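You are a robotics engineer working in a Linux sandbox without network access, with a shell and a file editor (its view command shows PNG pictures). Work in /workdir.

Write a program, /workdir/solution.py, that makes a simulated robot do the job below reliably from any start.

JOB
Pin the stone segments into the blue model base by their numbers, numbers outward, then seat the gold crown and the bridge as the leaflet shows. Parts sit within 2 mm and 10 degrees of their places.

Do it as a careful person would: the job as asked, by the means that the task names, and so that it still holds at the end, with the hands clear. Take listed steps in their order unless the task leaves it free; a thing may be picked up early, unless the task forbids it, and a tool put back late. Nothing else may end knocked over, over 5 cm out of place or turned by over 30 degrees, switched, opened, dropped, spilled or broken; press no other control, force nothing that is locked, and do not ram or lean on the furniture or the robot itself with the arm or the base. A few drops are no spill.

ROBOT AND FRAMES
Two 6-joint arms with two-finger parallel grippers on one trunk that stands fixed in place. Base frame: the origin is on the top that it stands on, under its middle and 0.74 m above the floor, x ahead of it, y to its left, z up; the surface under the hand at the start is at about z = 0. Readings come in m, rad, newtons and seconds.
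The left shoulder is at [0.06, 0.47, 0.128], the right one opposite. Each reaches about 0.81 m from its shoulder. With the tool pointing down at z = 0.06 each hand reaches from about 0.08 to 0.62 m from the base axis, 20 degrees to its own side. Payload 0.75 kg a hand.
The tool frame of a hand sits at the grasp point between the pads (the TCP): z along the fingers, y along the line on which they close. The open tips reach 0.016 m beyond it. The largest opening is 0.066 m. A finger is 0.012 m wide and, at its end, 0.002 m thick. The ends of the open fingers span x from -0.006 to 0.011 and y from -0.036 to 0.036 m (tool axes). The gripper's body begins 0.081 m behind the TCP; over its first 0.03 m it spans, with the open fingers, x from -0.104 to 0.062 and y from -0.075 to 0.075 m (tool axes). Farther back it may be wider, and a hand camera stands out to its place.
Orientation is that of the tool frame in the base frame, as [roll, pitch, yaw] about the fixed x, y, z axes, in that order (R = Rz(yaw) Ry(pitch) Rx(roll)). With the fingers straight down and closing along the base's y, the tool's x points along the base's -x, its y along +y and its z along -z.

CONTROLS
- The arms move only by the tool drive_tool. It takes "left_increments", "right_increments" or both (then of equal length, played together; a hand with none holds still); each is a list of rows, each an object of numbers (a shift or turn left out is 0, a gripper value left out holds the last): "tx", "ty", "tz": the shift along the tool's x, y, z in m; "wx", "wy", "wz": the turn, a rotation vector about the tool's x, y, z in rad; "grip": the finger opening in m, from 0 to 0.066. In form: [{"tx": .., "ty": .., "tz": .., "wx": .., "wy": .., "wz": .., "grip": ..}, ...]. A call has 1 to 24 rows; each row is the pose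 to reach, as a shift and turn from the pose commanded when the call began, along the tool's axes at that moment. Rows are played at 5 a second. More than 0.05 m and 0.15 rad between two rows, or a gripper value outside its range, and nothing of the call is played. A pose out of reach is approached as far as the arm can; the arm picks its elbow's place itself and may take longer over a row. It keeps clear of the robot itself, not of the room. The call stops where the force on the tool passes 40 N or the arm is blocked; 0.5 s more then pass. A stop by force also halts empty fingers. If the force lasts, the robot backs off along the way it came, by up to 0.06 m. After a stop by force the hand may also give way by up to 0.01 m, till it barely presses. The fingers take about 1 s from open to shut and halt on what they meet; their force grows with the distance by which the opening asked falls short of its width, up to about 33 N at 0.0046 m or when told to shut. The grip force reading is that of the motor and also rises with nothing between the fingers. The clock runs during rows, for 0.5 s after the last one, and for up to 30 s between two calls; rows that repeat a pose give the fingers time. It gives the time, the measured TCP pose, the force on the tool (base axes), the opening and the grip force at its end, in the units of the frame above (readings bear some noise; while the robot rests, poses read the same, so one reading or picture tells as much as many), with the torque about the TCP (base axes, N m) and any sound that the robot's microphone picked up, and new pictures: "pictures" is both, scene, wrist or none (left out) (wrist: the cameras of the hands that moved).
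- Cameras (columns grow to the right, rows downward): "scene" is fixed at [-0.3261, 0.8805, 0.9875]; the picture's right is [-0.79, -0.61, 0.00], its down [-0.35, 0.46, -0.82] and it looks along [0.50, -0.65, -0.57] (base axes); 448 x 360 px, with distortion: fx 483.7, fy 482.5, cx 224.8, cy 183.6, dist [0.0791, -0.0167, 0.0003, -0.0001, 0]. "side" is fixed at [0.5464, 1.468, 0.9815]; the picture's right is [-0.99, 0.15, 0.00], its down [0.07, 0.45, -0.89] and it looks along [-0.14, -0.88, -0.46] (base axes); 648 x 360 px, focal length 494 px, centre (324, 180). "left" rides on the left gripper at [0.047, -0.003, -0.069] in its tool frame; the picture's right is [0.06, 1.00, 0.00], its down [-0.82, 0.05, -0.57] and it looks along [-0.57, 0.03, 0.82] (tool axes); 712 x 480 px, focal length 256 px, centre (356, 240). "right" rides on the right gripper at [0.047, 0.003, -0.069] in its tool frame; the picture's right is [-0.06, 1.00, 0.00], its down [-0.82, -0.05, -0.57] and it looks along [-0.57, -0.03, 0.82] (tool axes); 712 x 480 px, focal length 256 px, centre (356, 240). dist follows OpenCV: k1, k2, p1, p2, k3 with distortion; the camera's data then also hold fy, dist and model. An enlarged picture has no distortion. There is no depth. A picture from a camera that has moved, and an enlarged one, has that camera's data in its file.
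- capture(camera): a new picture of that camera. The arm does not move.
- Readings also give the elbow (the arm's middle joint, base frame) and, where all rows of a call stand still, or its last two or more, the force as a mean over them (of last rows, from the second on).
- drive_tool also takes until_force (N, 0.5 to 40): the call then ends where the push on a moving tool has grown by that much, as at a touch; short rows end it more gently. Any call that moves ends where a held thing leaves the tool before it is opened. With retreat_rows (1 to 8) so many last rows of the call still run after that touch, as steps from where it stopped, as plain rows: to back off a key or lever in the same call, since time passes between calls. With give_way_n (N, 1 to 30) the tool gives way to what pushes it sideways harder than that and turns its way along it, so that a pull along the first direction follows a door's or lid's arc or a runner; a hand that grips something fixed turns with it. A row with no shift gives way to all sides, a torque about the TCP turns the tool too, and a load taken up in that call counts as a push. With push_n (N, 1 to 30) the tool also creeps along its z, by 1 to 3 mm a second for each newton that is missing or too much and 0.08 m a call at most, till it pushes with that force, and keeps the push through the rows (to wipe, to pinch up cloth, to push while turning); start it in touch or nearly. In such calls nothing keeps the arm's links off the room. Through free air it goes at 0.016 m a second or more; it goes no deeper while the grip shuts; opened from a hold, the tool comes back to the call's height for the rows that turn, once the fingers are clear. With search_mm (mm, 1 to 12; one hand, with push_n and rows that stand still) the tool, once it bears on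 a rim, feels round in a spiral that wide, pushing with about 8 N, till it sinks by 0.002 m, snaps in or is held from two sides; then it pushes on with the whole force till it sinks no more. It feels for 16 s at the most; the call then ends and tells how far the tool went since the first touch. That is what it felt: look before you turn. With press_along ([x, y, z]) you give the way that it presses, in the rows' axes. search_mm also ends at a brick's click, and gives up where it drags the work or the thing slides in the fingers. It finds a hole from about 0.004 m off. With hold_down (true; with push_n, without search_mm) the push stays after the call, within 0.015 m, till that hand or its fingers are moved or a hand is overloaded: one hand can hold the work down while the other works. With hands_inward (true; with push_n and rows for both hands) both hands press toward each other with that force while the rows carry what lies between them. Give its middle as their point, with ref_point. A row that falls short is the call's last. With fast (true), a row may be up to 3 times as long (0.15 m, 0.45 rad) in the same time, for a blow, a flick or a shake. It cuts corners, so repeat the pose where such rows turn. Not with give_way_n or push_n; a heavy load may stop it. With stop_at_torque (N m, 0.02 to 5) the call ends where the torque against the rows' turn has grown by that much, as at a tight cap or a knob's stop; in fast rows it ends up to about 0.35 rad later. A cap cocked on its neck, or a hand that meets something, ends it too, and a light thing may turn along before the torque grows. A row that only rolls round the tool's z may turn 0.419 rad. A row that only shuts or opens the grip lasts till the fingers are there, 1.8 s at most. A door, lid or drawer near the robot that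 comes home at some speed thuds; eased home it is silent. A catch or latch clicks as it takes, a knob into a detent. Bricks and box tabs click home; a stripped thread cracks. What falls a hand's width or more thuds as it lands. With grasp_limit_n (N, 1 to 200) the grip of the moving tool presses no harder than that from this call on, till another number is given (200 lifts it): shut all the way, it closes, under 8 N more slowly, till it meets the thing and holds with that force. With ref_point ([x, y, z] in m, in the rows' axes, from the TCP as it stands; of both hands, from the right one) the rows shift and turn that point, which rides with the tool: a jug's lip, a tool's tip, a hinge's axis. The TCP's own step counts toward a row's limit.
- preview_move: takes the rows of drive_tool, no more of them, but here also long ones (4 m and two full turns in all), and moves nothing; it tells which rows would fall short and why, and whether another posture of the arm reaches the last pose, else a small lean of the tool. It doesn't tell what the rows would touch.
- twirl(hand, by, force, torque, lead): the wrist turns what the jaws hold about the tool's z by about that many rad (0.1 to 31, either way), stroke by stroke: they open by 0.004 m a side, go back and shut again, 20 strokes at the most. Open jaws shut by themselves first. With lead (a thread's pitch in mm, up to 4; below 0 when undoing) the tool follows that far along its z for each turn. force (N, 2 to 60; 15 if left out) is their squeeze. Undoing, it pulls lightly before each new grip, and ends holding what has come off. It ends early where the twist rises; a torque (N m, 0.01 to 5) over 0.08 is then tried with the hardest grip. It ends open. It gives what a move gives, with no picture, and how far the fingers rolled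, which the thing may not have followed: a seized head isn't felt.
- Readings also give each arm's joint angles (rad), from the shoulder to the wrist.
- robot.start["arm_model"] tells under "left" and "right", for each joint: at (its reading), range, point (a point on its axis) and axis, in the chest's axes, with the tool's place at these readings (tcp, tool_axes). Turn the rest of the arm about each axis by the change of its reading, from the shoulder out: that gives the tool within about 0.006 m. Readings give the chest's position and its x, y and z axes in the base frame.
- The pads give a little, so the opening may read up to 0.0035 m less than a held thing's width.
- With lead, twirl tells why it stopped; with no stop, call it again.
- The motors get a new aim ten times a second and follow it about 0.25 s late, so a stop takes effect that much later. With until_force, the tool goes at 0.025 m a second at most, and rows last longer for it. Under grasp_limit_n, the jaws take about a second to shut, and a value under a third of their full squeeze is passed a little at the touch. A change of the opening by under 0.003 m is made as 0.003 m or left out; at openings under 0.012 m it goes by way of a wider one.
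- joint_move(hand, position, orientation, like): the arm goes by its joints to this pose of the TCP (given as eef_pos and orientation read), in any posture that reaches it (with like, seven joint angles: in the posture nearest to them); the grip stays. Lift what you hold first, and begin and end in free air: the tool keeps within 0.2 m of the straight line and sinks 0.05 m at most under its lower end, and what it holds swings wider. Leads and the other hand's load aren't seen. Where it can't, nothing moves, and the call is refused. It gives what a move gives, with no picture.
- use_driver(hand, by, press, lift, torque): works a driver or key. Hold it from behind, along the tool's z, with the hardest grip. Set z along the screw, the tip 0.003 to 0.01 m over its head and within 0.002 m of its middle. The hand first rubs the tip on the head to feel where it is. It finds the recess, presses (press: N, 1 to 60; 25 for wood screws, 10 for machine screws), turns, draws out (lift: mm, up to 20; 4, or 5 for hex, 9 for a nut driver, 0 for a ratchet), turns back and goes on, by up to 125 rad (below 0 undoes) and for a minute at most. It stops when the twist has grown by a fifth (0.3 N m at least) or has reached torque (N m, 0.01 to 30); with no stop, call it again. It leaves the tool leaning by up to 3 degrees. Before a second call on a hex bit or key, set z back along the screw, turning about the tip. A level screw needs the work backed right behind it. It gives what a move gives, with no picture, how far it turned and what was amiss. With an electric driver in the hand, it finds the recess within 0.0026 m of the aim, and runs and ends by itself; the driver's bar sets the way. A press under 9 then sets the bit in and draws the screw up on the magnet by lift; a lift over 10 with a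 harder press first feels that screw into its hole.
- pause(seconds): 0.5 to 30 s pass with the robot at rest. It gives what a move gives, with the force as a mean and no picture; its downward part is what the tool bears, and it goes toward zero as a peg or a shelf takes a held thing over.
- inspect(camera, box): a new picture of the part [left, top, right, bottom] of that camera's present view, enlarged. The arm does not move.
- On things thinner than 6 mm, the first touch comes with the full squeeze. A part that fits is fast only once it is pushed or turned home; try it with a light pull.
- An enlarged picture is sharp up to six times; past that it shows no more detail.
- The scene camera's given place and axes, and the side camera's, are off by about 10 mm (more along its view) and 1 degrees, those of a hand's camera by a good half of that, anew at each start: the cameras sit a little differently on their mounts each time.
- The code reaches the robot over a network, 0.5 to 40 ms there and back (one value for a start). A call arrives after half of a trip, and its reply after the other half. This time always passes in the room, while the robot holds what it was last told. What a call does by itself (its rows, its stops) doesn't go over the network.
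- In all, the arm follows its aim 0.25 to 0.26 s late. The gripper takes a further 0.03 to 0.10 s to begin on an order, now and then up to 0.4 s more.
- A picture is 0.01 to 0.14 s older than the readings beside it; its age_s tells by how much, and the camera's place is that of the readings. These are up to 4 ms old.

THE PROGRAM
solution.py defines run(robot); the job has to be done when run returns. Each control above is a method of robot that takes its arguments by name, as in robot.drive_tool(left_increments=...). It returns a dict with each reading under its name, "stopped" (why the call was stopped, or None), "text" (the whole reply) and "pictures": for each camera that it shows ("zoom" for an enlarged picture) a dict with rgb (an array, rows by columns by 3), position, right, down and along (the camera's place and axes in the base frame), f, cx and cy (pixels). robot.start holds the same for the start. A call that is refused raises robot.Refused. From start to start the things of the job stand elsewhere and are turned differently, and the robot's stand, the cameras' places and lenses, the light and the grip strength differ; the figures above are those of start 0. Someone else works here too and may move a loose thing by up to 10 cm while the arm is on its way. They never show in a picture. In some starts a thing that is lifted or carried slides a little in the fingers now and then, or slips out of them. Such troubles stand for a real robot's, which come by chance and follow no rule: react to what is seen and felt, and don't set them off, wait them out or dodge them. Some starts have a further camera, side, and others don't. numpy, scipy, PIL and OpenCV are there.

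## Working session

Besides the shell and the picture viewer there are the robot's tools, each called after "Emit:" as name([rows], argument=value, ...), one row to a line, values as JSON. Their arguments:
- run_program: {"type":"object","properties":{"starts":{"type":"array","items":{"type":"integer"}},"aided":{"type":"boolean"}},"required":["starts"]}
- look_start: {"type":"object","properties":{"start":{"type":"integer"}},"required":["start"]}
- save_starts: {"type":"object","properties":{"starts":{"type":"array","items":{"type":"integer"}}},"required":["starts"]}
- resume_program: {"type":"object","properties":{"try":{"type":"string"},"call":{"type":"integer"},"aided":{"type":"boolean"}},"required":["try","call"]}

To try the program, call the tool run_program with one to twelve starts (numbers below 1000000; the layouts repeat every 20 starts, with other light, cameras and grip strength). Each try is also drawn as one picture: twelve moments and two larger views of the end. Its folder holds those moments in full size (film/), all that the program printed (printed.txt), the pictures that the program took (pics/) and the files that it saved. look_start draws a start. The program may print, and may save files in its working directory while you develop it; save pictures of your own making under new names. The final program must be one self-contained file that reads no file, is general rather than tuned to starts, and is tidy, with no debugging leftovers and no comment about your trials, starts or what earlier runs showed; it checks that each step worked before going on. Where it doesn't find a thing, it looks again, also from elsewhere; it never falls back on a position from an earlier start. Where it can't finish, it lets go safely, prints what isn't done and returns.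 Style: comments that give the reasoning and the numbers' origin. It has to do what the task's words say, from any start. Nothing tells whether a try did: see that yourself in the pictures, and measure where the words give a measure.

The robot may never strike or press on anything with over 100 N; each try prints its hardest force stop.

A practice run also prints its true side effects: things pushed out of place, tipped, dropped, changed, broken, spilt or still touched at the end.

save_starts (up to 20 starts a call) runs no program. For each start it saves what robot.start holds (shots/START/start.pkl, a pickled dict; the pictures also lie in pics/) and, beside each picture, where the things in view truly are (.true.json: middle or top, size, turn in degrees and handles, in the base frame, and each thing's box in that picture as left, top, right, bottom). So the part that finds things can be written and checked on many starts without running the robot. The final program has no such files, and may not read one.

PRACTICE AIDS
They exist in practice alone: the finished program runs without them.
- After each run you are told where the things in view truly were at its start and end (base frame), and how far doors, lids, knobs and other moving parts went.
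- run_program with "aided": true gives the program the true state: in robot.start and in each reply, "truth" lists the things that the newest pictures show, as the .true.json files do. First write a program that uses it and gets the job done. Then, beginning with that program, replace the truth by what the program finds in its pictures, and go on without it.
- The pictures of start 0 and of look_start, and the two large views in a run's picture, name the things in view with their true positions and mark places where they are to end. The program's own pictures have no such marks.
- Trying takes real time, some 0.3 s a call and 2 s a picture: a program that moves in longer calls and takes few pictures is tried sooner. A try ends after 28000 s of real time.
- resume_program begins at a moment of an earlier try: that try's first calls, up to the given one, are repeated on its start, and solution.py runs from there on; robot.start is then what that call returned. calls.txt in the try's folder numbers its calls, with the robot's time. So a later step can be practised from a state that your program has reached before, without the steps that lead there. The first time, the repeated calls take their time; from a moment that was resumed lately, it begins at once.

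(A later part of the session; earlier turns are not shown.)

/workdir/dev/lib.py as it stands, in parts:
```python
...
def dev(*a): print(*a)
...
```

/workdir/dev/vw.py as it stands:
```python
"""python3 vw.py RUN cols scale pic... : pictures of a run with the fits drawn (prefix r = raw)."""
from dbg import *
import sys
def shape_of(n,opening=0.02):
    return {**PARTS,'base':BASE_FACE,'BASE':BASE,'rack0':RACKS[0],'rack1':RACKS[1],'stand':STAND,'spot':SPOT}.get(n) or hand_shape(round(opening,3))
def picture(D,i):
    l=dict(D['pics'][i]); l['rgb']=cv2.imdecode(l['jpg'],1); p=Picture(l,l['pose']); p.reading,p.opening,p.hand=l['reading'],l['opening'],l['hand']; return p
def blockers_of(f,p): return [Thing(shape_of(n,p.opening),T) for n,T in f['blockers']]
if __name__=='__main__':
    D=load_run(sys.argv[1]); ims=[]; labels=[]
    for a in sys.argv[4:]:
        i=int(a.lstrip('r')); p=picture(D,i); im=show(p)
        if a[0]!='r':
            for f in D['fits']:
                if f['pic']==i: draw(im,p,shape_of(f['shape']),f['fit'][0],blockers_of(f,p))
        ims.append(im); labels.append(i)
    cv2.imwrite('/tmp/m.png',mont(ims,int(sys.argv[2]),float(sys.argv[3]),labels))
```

```bash
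cd /workdir/dev; cat > sm.py <<'E'
"""compact summary of runs: python3 sm.py 022 [start]"""
import sys,glob,re
for f in sorted(glob.glob(f'/workdir/runs/{sys.argv[1]}_start{sys.argv[2] if len(sys.argv)>2 else "*"}/dev.txt'),key=lambda f:int(re.findall(r'start(\d+)',f)[0])):
    out=f.split('/')[-2]+':'; L=open(f).read().split('\n'); n=0
    for l in L:
        m=re.match(r' *(\d+) +(\d+)s p(-?\d+) (.*)',l)
        if not m:
            if l.strip(): out+='\n   '+l[:160]
            continue
        c,t,p,x=m.groups(); w=x.split()
        if x.startswith('=='): out+=f' |{w[1]}@{c}'
        elif x.startswith(' plan'): out+=f' {w[-1][0].upper()}{w[3]}/{w[5]}'
        elif x.startswith('  in'): n+=1
        elif x.startswith('  left'):
            v=[float(a) for a in re.findall(r'-?\d+\.\d',x)]; out+=(f'x{n}' if n>1 else '')+('' if max(map(abs,v[:3]))<1.3 and max(map(abs,v[3:]))<4 else '~%.0f/%.0f'%(max(map(abs,v[:3])),max(map(abs,v[3:])))); n=0
        elif x.startswith(('TROUBLE','NOWAY','  swung','SOUND','Trace','CHECK')): out+=f' [{c} p{p} {x.strip()[:70]}]'; n=0
        elif x.startswith('survey'): out+=' S('+','.join(w[1:4])+')'
        elif x.startswith("['") and x.count(',')<10: out+=' have '+x.replace("'",'').replace(' ','')
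    print(out,f'END {c} {t}s')
E
python3 sm.py 022
```

```text
022_start0: S(2,1,10) have [1,3,4,5,6,7,8,9,bridge,crown] |1@118 T4.5/89~2/1 B1.2/55 |2@166 [166 p43 TROUBLE it has not been found] S(2,1,2) |2@197 [197 p52 TROUBLE there is no way to take it to its place] S(2,1,0) |2@223 R5.2/55x3 B0.9/11 [267 p65 NOWAY there is no clear way] B0.9/11 |3@293 B0.0/0 [310 p77 swung 0.88 (-0.6 -0.3 -1.9 | -1.5 0.1 -0.1)] |4@322 B0.9/11 [336 p84 NOWAY there is no clear way] R3.9/12 B0.9/11 [356 p90 NOWAY there is no clear way] B0.9/0 [361 p90 NOWAY there is no clear way] B1.0/25 [366 p90 NOWAY there is no clear way] B1.1/35 [380 p92 NOWAY there is no clear way] R4.0/34 [384 p92 NOWAY there is no clear way] R4.0/34 [388 p92 NOWAY there is no clear way] R4.0/34 [392 p92 NOWAY there is no clear way] R4.0/34 B0.9/11 |5@433 B0.9/11 [448 p110 swung 0.57 (0.8 0.1 -0.2 | -1.5 6.1 -3.0)] [448 p110 TROUBLE the part does not show between the fingers] S(2,1,4) have [1,2,3,4,6,7,8,9,bridge,crown] |5@475 B0.0/11 [479 p121 swung 0.91 (4.7 -0.2 1.7 | -1.4 -3.2 -4.7)] [479 p121 NOWAY it has slid in the fingers] |6@494 B0.8/0 [509 p131 swung 0.82 (2.5 -0.1 -0.1 | -0.5 -0.8 -0.2)] [509 p131 NOWAY it has slid in the fingers] |7@523 T11.0/89 [541 p139 NOWAY there is no clear way] [541 p139 TROUBLE there is no way to take it to its place] END 541 670s
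022_start1: S(2,1,10) have [1,2,3,4,5,6,8,9,bridge,crown] |1@148 R4.7/55x6~1/1 B0.5/0 |2@220 R5.3/47 B0.9/11 |3@273 B0.0/0 [290 p71 swung 0.83 (-0.0 0.0 0.0 | -0.0 0.2 -0.0)]x2 |4@307 B0.9/11 [320 p80 swung 0.83 (0.1 -0.4 -2.4 | -1.5 0.2 -0.5)] |5@331 B0.9/0 |6@353 B0.8/25 |7@381 [381 p101 TROUBLE it has not been found] S(2,1,1) |7@405 T11.7/90 [419 p109 TROUBLE the fingers have missed it] S(2,1,1) |7@443 [443 p116 TROUBLE there is no way to take it to its place] [454 p118 TROUBLE a row fell short] END 454 596s
```

```bash
cd /workdir/dev
sed -n 1,32p ../runs/022_start0/dev.txt | cut -c1-110; echo; sed -n 330,340p ../runs/022_start0/calls.txt | cut -c1-400
```

```text
  26   29s p8 calibrated [0.7 1.3 1.3 1.  1.2 0.8]
  42   43s p13 survey 2 1 10 7 3 -0.578
  45   50s p14 stand 0.76 [321, -498] [('crown', np.float64(0.82), 93), ('bridge', np.float64(0.9), 228)]
  48   55s p15  view 6 [0.98] 67 False
  51   62s p16  view 6 [0.98 0.98] 999 True
  54   66s p17  view 8 [0.94] 2 False
  57   74s p18  view 8 [0.94 0.93] 112 True
  60   80s p19  view 1 [0.99] 1 False
  63   89s p20  view 1 [0.99 0.95] 82 True
  66   95s p21  view 5 [0.94] 2 False
  69  103s p22  view 5 [0.94 0.93] 999 True
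  73  111s p23  view 4 [0.96] 3 False
  76  120s p24  view 4 [0.96 0.96] 999 True
  79  124s p25  view 9 [0.9] 2 False
  82  133s p26  view 7 [0.9  0.97] 999 False
  85  139s p27  view 9 [0.95] 1 False
  89  149s p28  view 9 [0.95 0.92] 91 True
  92  155s p29  view 9 [0.94] 0 False
 115  164s p30  view 3 [0.99] 999 False
 118  172s p31  view 3 [0.99 0.81] 999 True
 118  172s p31 ['1', '3', '4', '5', '6', '7', '8', '9', 'bridge', 'crown']
 118  172s p31 == 1
 118  172s p31 SNAP install 1
 118  172s p31  plan 1 cost 4.5 tilt 89 w 16 to table
 122  180s p32     fit 1 m0.96 n238 (0.2 -0.8 -0.1 | 0.1 -1.0 0.1)
 128  189s p32  grip 15.0 of 16.2 17.5
 130  190s p33     fit 1 m0.96 n191 (0.3 -0.1 0.3 | 0.6 0.3 -1.0)
 135  203s p34     fit 1 m0.94 n191 (0.3 0.0 0.1 | 0.0 -0.5 0.2)
 140  209s p35     fit 1 m0.95 n235 (2.0 0.1 0.9 | 0.0 -1.4 0.1)
 140  209s p35   left (2.0 0.1 0.9 | 0.0 -1.4 0.1)
 140  209s p35  plan 1 cost 1.2 tilt 55 w 16 to base
 145  219s p36     fit 1 m0.97 n255 (-0.6 0.4 0.0 | 0.3 0.1 -0.2)

330 437.8 s drive_tool
331 439.7 s drive_tool
332 439.7 s inspect
333 439.8 s preview_move
334 439.8 s preview_move
335 439.9 s preview_move
336 439.9 s preview_move
337 441.1 s preview_move
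338 446.2 s drive_tool
339 446.2 s inspect
340 446.2 s inspect
```

```bash
cd /workdir/dev; python3 vw.py 022_start0 3 0.6 77 109 110 120 121 130 131 138 139
```

```text
(no output)
```

View /tmp/m.png

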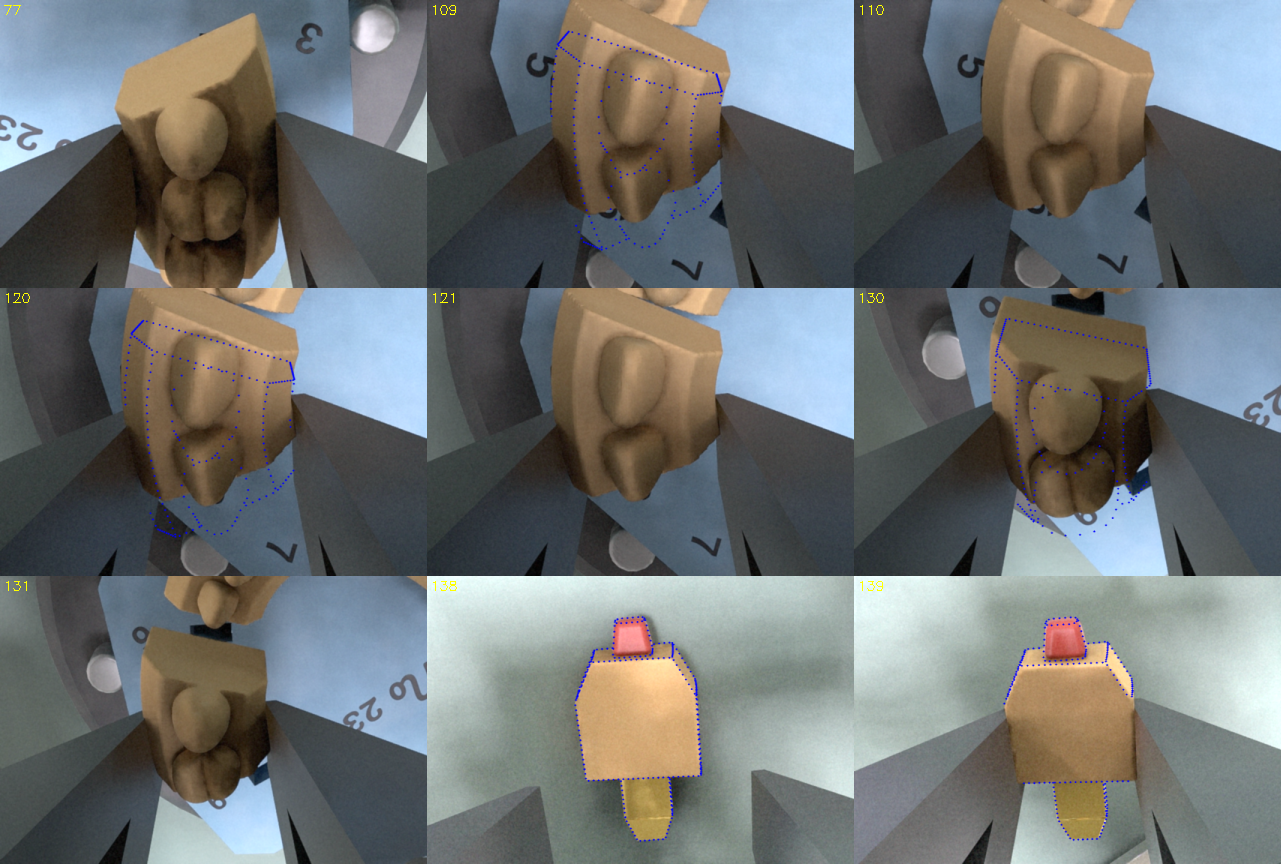

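```bash
cd /workdir; wc -l dev/src/*.py; ls dev
```

```text
    14 dev/src/a_header.py
   102 dev/src/b_geometry.py
   137 dev/src/c_solids.py
    40 dev/src/d_models.py
   124 dev/src/d_parts.py
    65 dev/src/d_robot_model.py
   164 dev/src/e_vision.py
    81 dev/src/f_colours.py
   184 dev/src/g_arm.py
   146 dev/src/h_room.py
    60 dev/src/i_calibration.py
   217 dev/src/j_survey.py
   188 dev/src/k_recognition.py
   156 dev/src/l_planning.py
   267 dev/src/m_scout.py
   201 dev/src/n_handling.py
    45 dev/src/o_job.py
  2191 total
X2.pkl
base_fit.pkl
build.py
bundle.py
cl.py
common.py
dbg.py
e1.py
e2.py
e3.py
e4.py
e5.py
e6.py
ed.py
fit_arm.py
fit_base.py
fit_base2.py
glyphs.pkl
init.pkl
lg.sh
lib.py
mont.py
mv.py
off.py
partposes.pkl
plot.py
sm.py
snap.py
snapdata.py
src
t_fing.py
t_fing2.py
t_fitcaps.py
t_fitparts.py
t_init.py
t_rack.py
t_recog.py
t_survey.py
viewposes.pkl
views.pkl
vis.py
vw.py
x1.py
x2.py
x3.py
x4.py
x5.py
x6.py
x7.py
xcommon.py
xdev.py
y1.py
y2.py
y3.py
```

```bash
cd /workdir/dev; cat src/a_header.py src/b_geometry.py src/g_arm.py src/h_room.py
```

```text
"""Builds the dental die model with the right arm and its hand camera."""
from contextlib import suppress
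from dataclasses import dataclass, field
from functools import cached_property, lru_cache
from itertools import product

import cv2
import numpy as np
from scipy.optimize import least_squares
from scipy.spatial import ConvexHull
from scipy.spatial.transform import Rotation

MM = 0.001
DEG = np.pi / 180


# ---------------------------------------------------------------------------
# Poses (4 x 4 matrices; most helpers also take stacks of them)
# ---------------------------------------------------------------------------

def shift(x, y, z):
    pose = np.eye(4)
    pose[:3, 3] = x, y, z
    return pose


def turn(axis, angle):
    """The turn about the axis 'x', 'y' or 'z' by one angle or by an array of them."""
    angle = np.asarray(angle, float)
    i, j = {"x": (1, 2), "y": (2, 0), "z": (0, 1)}[axis]
    pose = np.tile(np.eye(4), angle.shape + (1, 1))
    pose[..., i, i] = pose[..., j, j] = np.cos(angle)
    pose[..., j, i] = np.sin(angle)
    pose[..., i, j] = -np.sin(angle)
    return pose


def inverse(pose):
    back = np.array(pose)
    back[..., :3, :3] = np.swapaxes(pose[..., :3, :3], -1, -2)
    back[..., :3, 3] = -np.einsum("...ij,...j->...i", back[..., :3, :3], pose[..., :3, 3])
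    return back


def carry(pose, points):
    """Points, given in the axes of a pose (or of each in a stack), in the outer axes."""
    points = np.asarray(points, float)
    if points.ndim == 1:
        return pose[..., :3, :3] @ points + pose[..., :3, 3]
    return points @ np.swapaxes(pose[..., :3, :3], -1, -2) + pose[..., None, :3, 3]


def nudged(pose, step):
    """The pose shifted by step[:3] and turned about its own origin by step[3:], in the outer axes."""
    moved = np.array(pose)
    moved[..., :3, :3] = Rotation.from_rotvec(step[3:]).as_matrix() @ pose[..., :3, :3]
    moved[..., :3, 3] += step[:3]
    return moved


def step_between(start, end):
    """The step with which nudged() leads from start to end."""
    spin = Rotation.from_matrix(end[..., :3, :3] @ np.swapaxes(start[..., :3, :3], -1, -2))
    return np.concatenate([end[..., :3, 3] - start[..., :3, 3], spin.as_rotvec()], -1)


def gap_between(one, other):
    """The distance and the angle between two poses."""
    step = step_between(one, other)
    return np.linalg.norm(step[..., :3], axis=-1), np.linalg.norm(step[..., 3:], axis=-1)


def unit(vectors):
    return vectors / np.maximum(np.linalg.norm(vectors, axis=-1, keepdims=True), 1e-12)


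def heading(pose):
    """The angle of a pose's x axis about the vertical."""
    return np.arctan2(pose[..., 1, 0], pose[..., 0, 0])


# ---------------------------------------------------------------------------
# The right arm's kinematics (lengths and ranges as in robot.start["arm_model"])
# ---------------------------------------------------------------------------

SHOULDER = np.array([0.06, -0.47, 0.128])
UPPER_ARM, ELBOW_OFFSET, FOREARM, HAND = 0.3, 0.06, 0.3, 0.2
# The joints' ranges, less a margin. The wrist stays bent by 0.3 rad, off its singular pose.
JOINT_LOW = np.array([-1.2, -1.7, 0.36, -1.9, 0.30, -2.97])
JOINT_HIGH = np.array([2.3, 1.16, 2.95, 1.9, 2.14, 2.97])
FINGERS_DOWN = turn("y", np.pi)


def link_poses(joints):
    """The poses of the upper arm's rear corner, the elbow, the wrist and the tool."""
    q = np.moveaxis(np.asarray(joints, float), -1, 0)
    corner = shift(*SHOULDER) @ turn("z", q[0]) @ turn("y", q[1]) @ shift(0, 0, UPPER_ARM)
    elbow = corner @ shift(ELBOW_OFFSET, 0, 0) @ turn("y", q[2])
    wrist = elbow @ shift(0, 0, FOREARM) @ turn("z", q[3]) @ turn("y", q[4])
    return corner, elbow, wrist, wrist @ turn("z", q[5]) @ shift(0, 0, HAND)


def joints_for(tool):
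    """The joint angles, elbow up, for a tool pose; NaN where it is out of reach."""
    wrist = tool[..., :3, 3] - HAND * tool[..., :3, 2] - SHOULDER
    out, up = np.hypot(wrist[..., 0], wrist[..., 1]), wrist[..., 2]
    upper, slant = np.hypot(UPPER_ARM, ELBOW_OFFSET), np.arctan2(ELBOW_OFFSET, UPPER_ARM)
    cosine = (out ** 2 + up ** 2 - upper ** 2 - FOREARM ** 2) / (2 * upper * FOREARM)
    bend = np.arccos(np.where(abs(cosine) <= 1, cosine, np.nan))
    waist = np.arctan2(wrist[..., 1], wrist[..., 0])
    lean = np.arctan2(out, up) - np.arctan2(FOREARM * np.sin(bend), upper + FOREARM * np.cos(bend))
    rest = inverse(turn("z", waist) @ turn("y", lean + bend)) @ tool
    return np.stack([waist, lean - slant, bend + slant,
                     np.arctan2(rest[..., 1, 2], rest[..., 0, 2]),
                     np.arccos(np.clip(rest[..., 2, 2], -1, 1)),
                     np.arctan2(rest[..., 2, 1], -rest[..., 2, 0])], -1)


# ---------------------------------------------------------------------------
# The arm: calibrated readings, and moves that allow for the joints' friction
# ---------------------------------------------------------------------------

class Trouble(Exception):
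    """A step has not worked; the caller looks again and plans anew."""


class NoWay(Trouble):
    """A move can't be made as planned; all is still where it was, so a new plan will do."""


class Lost(Trouble):
    """A thing is not where it was last seen."""

    def __init__(self, thing):
        super().__init__("something is no longer in its place")
        self.thing = thing


def read_tool(reply, hand="right"):
    pose = shift(*reply[hand + "_eef_pos"])
    pose[:3, :3] = Rotation.from_euler("xyz", reply[hand + "_orientation"]).as_matrix()
    return pose


def as_rows(poses, grip):
    """Rows for drive_tool from poses in the axes of the pose commanded so far."""
    return [dict(zip(("tx", "ty", "tz", "wx", "wy", "wz"), step.tolist()), grip=float(grip))
            for step in step_between(np.eye(4), poses)]


def read_camera(data):
    pose = shift(*data["position"])
    pose[:3, :3] = Rotation.from_matrix(np.column_stack([data["right"], data["down"], data["along"]])).as_matrix()
    return pose


def straight(start, end, spacing=4 * MM):
    """Poses on the straight way from start to end, both included."""
    step = step_between(start, end)
    count = int(max(np.linalg.norm(step[:3]) / spacing, np.linalg.norm(step[3:]) / 0.05)) + 2
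    return np.array([nudged(start, share * step) for share in np.linspace(0, 1, count)])


def evenly(aims, pace):
    """Joint angles on the way through the given ones, with the hand at most `pace` (m) and 0.13 rad apart."""
    fine = np.vstack([aims[0], *(np.linspace(a, b, 2 + int(abs(b - a).max() / 0.01))[1:] for a, b in zip(aims, aims[1:]))])
    poses = link_poses(fine)[3]
    distance, angle = gap_between(poses[:-1], poses[1:])
    progress = np.r_[0, np.cumsum(np.maximum(distance / pace, angle / 0.13) + 1e-9)]
    marks = np.linspace(0, progress[-1], int(progress[-1]) + 2)[1:]
    return np.column_stack([np.interp(marks, progress, column) for column in fine.T])


def park_left_arm(robot):
    """Takes the idle left hand, level as it is, out of the right arm's half of the table."""
    here = read_tool(robot.start, "left")
    if here[1, 3] < 0.35:
        goal = shift(0.3 - here[0, 3], 0.4 - here[1, 3], 0.02) @ here
        robot.drive_tool(left_increments=as_rows(inverse(here) @ straight(here, goal, 0.035)[1:], WIDE_OPEN))


class Arm:
    # A joint moves only when its aim leads it by so much (rad): backward in the first row,
    # forward in the second. These were read in small steps to and fro, and are adapted on the way.
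    LEADS = np.array([[-3.0, -18.0, -6.5, -2.5, -6.0, -3.5], [3.0, 11.0, 6.5, 2.5, 5.0, 3.5]]) * 1e-3
    # The shoulder's leads change with the arm's reach beyond 0.3 m, in rad per metre.
    LEADS_BY_REACH = np.array([[0, -0.07, 0, 0, 0, 0], [0, -0.02, 0, 0, 0, 0]])
    # Every step of a joint scatters by about this much, so smaller ones are not worth making.
    LEAST_STEP = np.array([0.8, 1.0, 1.0, 1.2, 1.2, 2.0]) * 1e-3

    def __init__(self, robot):
        self.robot = robot
        self.offsets = np.zeros(6)
        self.note(robot.start)
        self.lens = robot.start["pictures"]["right"]
        self.given_camera = self.camera = inverse(read_tool(robot.start)) @ read_camera(self.lens)
        self.grip = WIDE_OPEN
        self.load = np.zeros((0, 3))    # the corners of what the hand holds, in its axes
        self.learnt = np.zeros((2, 6))
        self.aim = self.reading + self.leads(self.reading).mean(0)

    def leads(self, joints):
        _, _, wrist, tool = link_poses(joints)
        reach = np.linalg.norm((0.7 * wrist + 0.3 * tool)[..., :2, 3] - SHOULDER[:2], axis=-1)
        return self.LEADS + self.learnt + self.LEADS_BY_REACH * (reach - 0.3)[..., None, None]

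    def note(self, reply):
        self.reply = reply
        self.reading = joints_for(read_tool(reply))
        self.opening = reply["right_gripper_width"]

    @property
    def joints(self):
        return self.reading + self.offsets

    @property
    def pose(self):
        return link_poses(self.joints)[3]

    def camera_pose(self, reading):
        return link_poses(reading + self.offsets)[3] @ self.camera

    def send(self, aims, **options):
        """Plays joint aims as rows; returns why the robot stopped, if it did."""
        for first in range(0, len(aims), 24):
            poses = inverse(link_poses(self.aim)[3]) @ link_poses(aims[first:first + 24])[3]
            self.note(self.robot.drive_tool(right_increments=as_rows(poses, self.grip), **options))
            self.aim = aims[first:first + 24][-1]
            # A row that falls short ends the call without a stop, far from the last aim.
            short = not (abs(self.aim - self.reading) < 0.07).all()
            if self.reply["stopped"] or short:
                dev("STOP", np.round(self.aim, 2), np.round(self.reading, 2), [l for l in self.reply["text"].split("\n") if not l.startswith(("left_", "right_", "chest", "time"))])  # dev
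                self.aim = self.reading + self.leads(self.reading).mean(0)
                return self.reply["stopped"] or "a row fell short"
        return None

    def accepts(self, path):
        """Whether the robot would take the arm through true joint angles; it has its own idea of its body."""
        aims = path[np.linspace(0, len(path) - 1, min(len(path), 24)).round().astype(int)] - self.offsets
        poses = inverse(link_poses(self.aim)[3]) @ link_poses(aims + self.leads(aims).mean(1))[3]
        return "fall short" not in self.robot.preview_move(right_increments=as_rows(poses, self.grip))["text"]

    def follow(self, legs, pace=0.04, learn=True):
        """Moves through true joint angles, with aims that lead the joints as friction needs."""
        rows, goal = [self.aim], self.reading
        for leg in legs:
            goals = np.vstack([goal, leg - self.offsets])
            steps, goal = np.diff(goals, axis=0), goals[-1]
            # The first aim only takes up the slack, so that all joints then start together.
            ways = (np.sign(steps) * (abs(steps) > 1e-4) * (np.ptp(goals, axis=0) > self.LEAST_STEP))[[0, *range(len(steps))]]
            leads = self.leads(goals)
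            aims = goals + leads.mean(1) + ways * (leads[:, 1] - leads.mean(1))
            # The arm is 0.25 s late, so it gets two rows to arrive, or it would cut the corner.
            rows += [*evenly(np.vstack([rows[-1], aims]), pace), aims[-1], aims[-1]]
        # The last row eases off, lest the joints creep on.
        stopped = self.send(np.array(rows[1:] + [goal + leads[-1].mean(0)]))
        if stopped:
            raise Trouble(stopped)
        if learn:
            change = (0.4 * (goal - self.reading) * abs(ways[-1])).clip(-0.006, 0.006)
            # A part of it holds for the other way too: the middle between the leads drifts.
            self.learnt += change * np.where(ways[-1] == np.array([[-1], [1]]), 1.0, 0.7)

    def slide(self, goal, pace=0.012, learn=True):
        """Moves the hand straight to a pose nearby."""
        path = joints_for(straight(self.pose, goal, 0.015)[1:])
        if not np.isfinite(path).all() or abs(path - self.joints).max() > 0.9:
            raise NoWay("the pose is out of reach")
        self.follow([path], pace, learn)

    def settle(self, goal, frame, tolerance, tries=8):
        """Corrects the pose until a frame that rides on the hand is within a tolerance on each of its axes."""
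        for _ in range(tries):
            if (abs((inverse(goal @ frame) @ self.pose @ frame)[:3, 3]) < tolerance).all():
                return True
            self.slide(goal)
        return False

    def has_lost_load(self):
        """Whether the fingers, told to shut, have met (the thinnest part is 7 mm thick)."""
        return self.grip == 0 and self.opening < 3.5 * MM

    def set_grip(self, opening, **options):
        self.grip = opening
        self.send(np.array([self.aim, self.aim]), **options)

    def look(self, points=None):
        """A new picture, enlarged (six times at most) to what holds the given points."""
        if points is None:
            data = self.robot.capture(camera="right")["pictures"]["right"]
        else:
            whole = Picture(self.lens, self.camera_pose(self.reading))
            pixels = whole.pixels(np.asarray(points))
            half = np.clip((np.ptp(pixels, axis=0) / whole.size).max() / 2, 1 / 12, 1 / 2) * whole.size
            middle = np.clip((pixels.min(0) + pixels.max(0)) / 2, half, whole.size - half)
            frame = np.r_[middle - half, middle + half].round().astype(int).tolist()
            data = self.robot.inspect(camera="right", box=frame)["pictures"]["zoom"]
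        picture = Picture(data, self.camera_pose(self.reading))
        picture.reading, picture.opening, picture.hand, picture.load = self.reading, self.opening, self.pose, self.load
        return picture


# ---------------------------------------------------------------------------
# Moving about without touching anything
# ---------------------------------------------------------------------------

def orientations(yaws, pitches, rolls):
    """Every orientation of a hand that points down, turned and leant by the given angles."""
    yaw, pitch, roll = np.array(list(product(yaws, pitches, rolls))).T
    return turn("z", yaw) @ turn("y", pitch) @ turn("x", roll) @ FINGERS_DOWN


TABLE_MARGIN = 3 * MM


def within_limits(joints):
    return ((joints > JOINT_LOW) & (joints < JOINT_HIGH)).all(-1)


def bearing(point):
    """The direction in which a point lies from the shoulder."""
    return np.arctan2(point[1] - SHOULDER[1], point[0] - SHOULDER[0])


class Mover:
    """Plans and makes the arm's free moves among the things of a Scene."""

    CRUISE_HEIGHT = 72 * MM     # a finished model is 55 mm tall, and nothing loose is taller

    def __init__(self, arm, scene):
        self.arm, self.scene = arm, scene
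        self.refused = np.zeros((0, 6))         # postures to which no way was found
        self.random = np.random.default_rng(0)

    def possible(self, joints):
        """Which postures keep the joints in range and the links off the wall."""
        links = np.stack([pose[..., 1, 3] for pose in link_poses(joints)[:3]])
        fresh = (abs(joints[..., None, :] - self.refused).max(-1) > 0.15).all(-1)
        return within_limits(joints) & (links.min(0) > self.scene.wall + LINK_RADIUS) & fresh

    def room(self, joints, opening=None, ignore=(), loaded=True):
        """The least room (m) that the hand and its load have in any of these postures."""
        joints = np.atleast_2d(joints)
        if not self.possible(joints).all():
            return -1.0
        corner, _, _, tool = link_poses(joints)
        local = self.points(opening, loaded)
        points = carry(tool, local)
        along = (corner[:, :3, 3] - SHOULDER)[:, None] / UPPER_ARM
        beside = points - SHOULDER - along * ((points - SHOULDER) * along).sum(-1, keepdims=True).clip(0, UPPER_ARM)
        things = [thing for thing in OWN_PARTS + self.scene.things if thing not in ignore]
        near = np.minimum(clearances(points, things), points[..., 2] - TABLE_MARGIN) + allowance(local)
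        return min(near.min(), points[..., 1].min() - self.scene.wall - 8 * MM,
                   np.linalg.norm(beside, axis=-1).min() - LINK_RADIUS - 10 * MM)

    def points(self, opening=None, loaded=True):
        hand = hand_points(round(self.arm.opening if opening is None else opening, 3))
        return np.vstack([hand, self.arm.load]) if loaded else hand

    def lowest(self, pose):
        return (pose[..., 2, :3] @ self.points().T + pose[..., 2, 3:]).min()

    def ascent(self, pose, extra):
        """The postures straight up from a pose to above the cruising height, as far as they are possible."""
        top = shift(0, 0, extra + max(self.CRUISE_HEIGHT - self.lowest(pose), 0)) @ pose
        path = joints_for(straight(pose, top, 0.01))
        return path[np.r_[True, self.possible(path[1:]).cumprod() > 0]]

    def ways_to(self, goal):
        """Legs of joint angles: up, across and down, ever higher and farther round."""
        ends = {extra: [self.ascent(pose, extra) for pose in (self.arm.pose, goal)] for extra in (0, 0.025, 0.06, 0.11)}
        plain = [(extra, pull, 0) for extra in ends for pull in (0, 0.5, 1)]
        for extra, pull, scatter in plain + [(extra, self.random.uniform(), 0.4) for extra in 40 * list(ends)]:
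            up, down = ends[extra]
            across = np.linspace(up[-1], down[-1], 4)
            across[1:3, 1:5] += pull * (HUB_JOINTS - across[1:3])[:, 1:5]
            across[1:3] += scatter * self.random.normal(size=(2, 6))
            across = np.vstack([np.linspace(a, b, 2 + int(abs(b - a).max() / 0.06))[1:] for a, b in zip(across, across[1:])])
            floor = min(self.lowest(link_poses(path[-1])[3]) for path in (up, down))
            if self.possible(across).all() and self.lowest(link_poses(across)[3]) > min(floor, self.CRUISE_HEIGHT) - 4 * MM:
                yield up, across, down[::-1]

    def travel(self, goal):
        """Takes the hand to a pose by a way on which each leg has room, or no less room than its ends."""
        refusals = 0
        for up, across, down in self.ways_to(goal):
            legs = [leg for leg in (up, np.vstack([up[-1], across]), down) if np.ptp(leg, axis=0).max() > 1e-3]
            if all(self.has_room(leg) for leg in legs):
                if not legs:
                    return
                if self.arm.accepts(np.vstack(legs)):
                    return self.arm.follow([leg[1:] for leg in legs])
                refusals += 1
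                if refusals > 3:
                    break
        self.refused = np.vstack([self.refused[-20:], np.nan_to_num(joints_for(goal))])
        raise NoWay("there is no clear way")

    def has_room(self, leg):
        needed = np.clip(min(self.room(leg[0]), self.room(leg[-1])) - 1.5 * MM, -3 * MM, 10 * MM)
        # The first postures of all only lead away from where the hand is already.
        onward = leg[min(2, len(leg) - 1):]
        return self.room(onward[::5]) >= needed and self.room(onward) >= needed

    def viewpoints(self, point, sight, distance):
        """Hand poses from which the camera sees a point, as nearly as may be along `sight`."""
        arm = self.arm
        poses = orientations(bearing(point) + np.linspace(-2.9, 2.9, 25), np.arange(-0.9, 0.8, 0.15), (-0.45, 0, 0.45))
        # The point may show anywhere from straight ahead of the camera to between the open fingers.
        aside, farther = np.array(list(product((0.1, 0.3, 0.5), (0, 0.02, 0.05, 0.09)))).T
        lines = np.column_stack([-np.sin(aside), 0 * aside, np.cos(aside)])
        places = arm.camera[:3, 3] + lines * (distance + farther)[:, None]
        poses = np.repeat(poses[:, None], len(lines), 1)
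        poses[..., :3, 3] = point - np.einsum("nmij,mj->nmi", poses[..., :3, :3], places)
        sights = np.einsum("nmij,mj->nmi", poses[..., :3, :3], lines)
        joints = joints_for(poses)
        cost = (np.arccos(np.clip(sights @ unit(np.asarray(sight, float)), -1, 1)) + 5 * farther
                + 0.05 * abs(joints - arm.joints).sum(-1) + 0.15 * (1 + poses[..., 2, 2]))
        usable = self.possible(joints)
        for pose in poses[usable][np.argsort(cost[usable])[:1500]]:
            if self.lowest(pose) > 22 * MM and self.room(joints_for(pose)) > 8 * MM:
                yield pose

    def look_from(self, point, sight, distance, subjects=()):
        """Moves the camera to see a point, with nothing but the subjects in between."""
        others = [thing for thing in self.scene.things + OWN_PARTS
                  if thing not in subjects and thing.distances(point[None], 1.0)[0] > 0]
        failures = 0
        for pose in self.viewpoints(point, sight, distance):
            line = np.linspace(point, (pose @ self.arm.camera)[:3, 3], 40)[3:]
            if all(thing.distances(line, 10 * MM).min() > 3 * MM for thing in others):
                try:
                    return self.travel(pose)
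                except NoWay:
                    failures += 1
                    if failures > 4:
                        break
        raise NoWay("there is no place to look from")


def sight_line(azimuth, slant):
    """The direction of a look toward an azimuth, `slant` off straight down."""
    return np.array([np.cos(azimuth) * np.sin(slant), np.sin(azimuth) * np.sin(slant), -np.cos(slant)])


HUB_JOINTS = joints_for(shift(0.3, -0.27, 0.17) @ turn("z", 0.7) @ FINGERS_DOWN)
```

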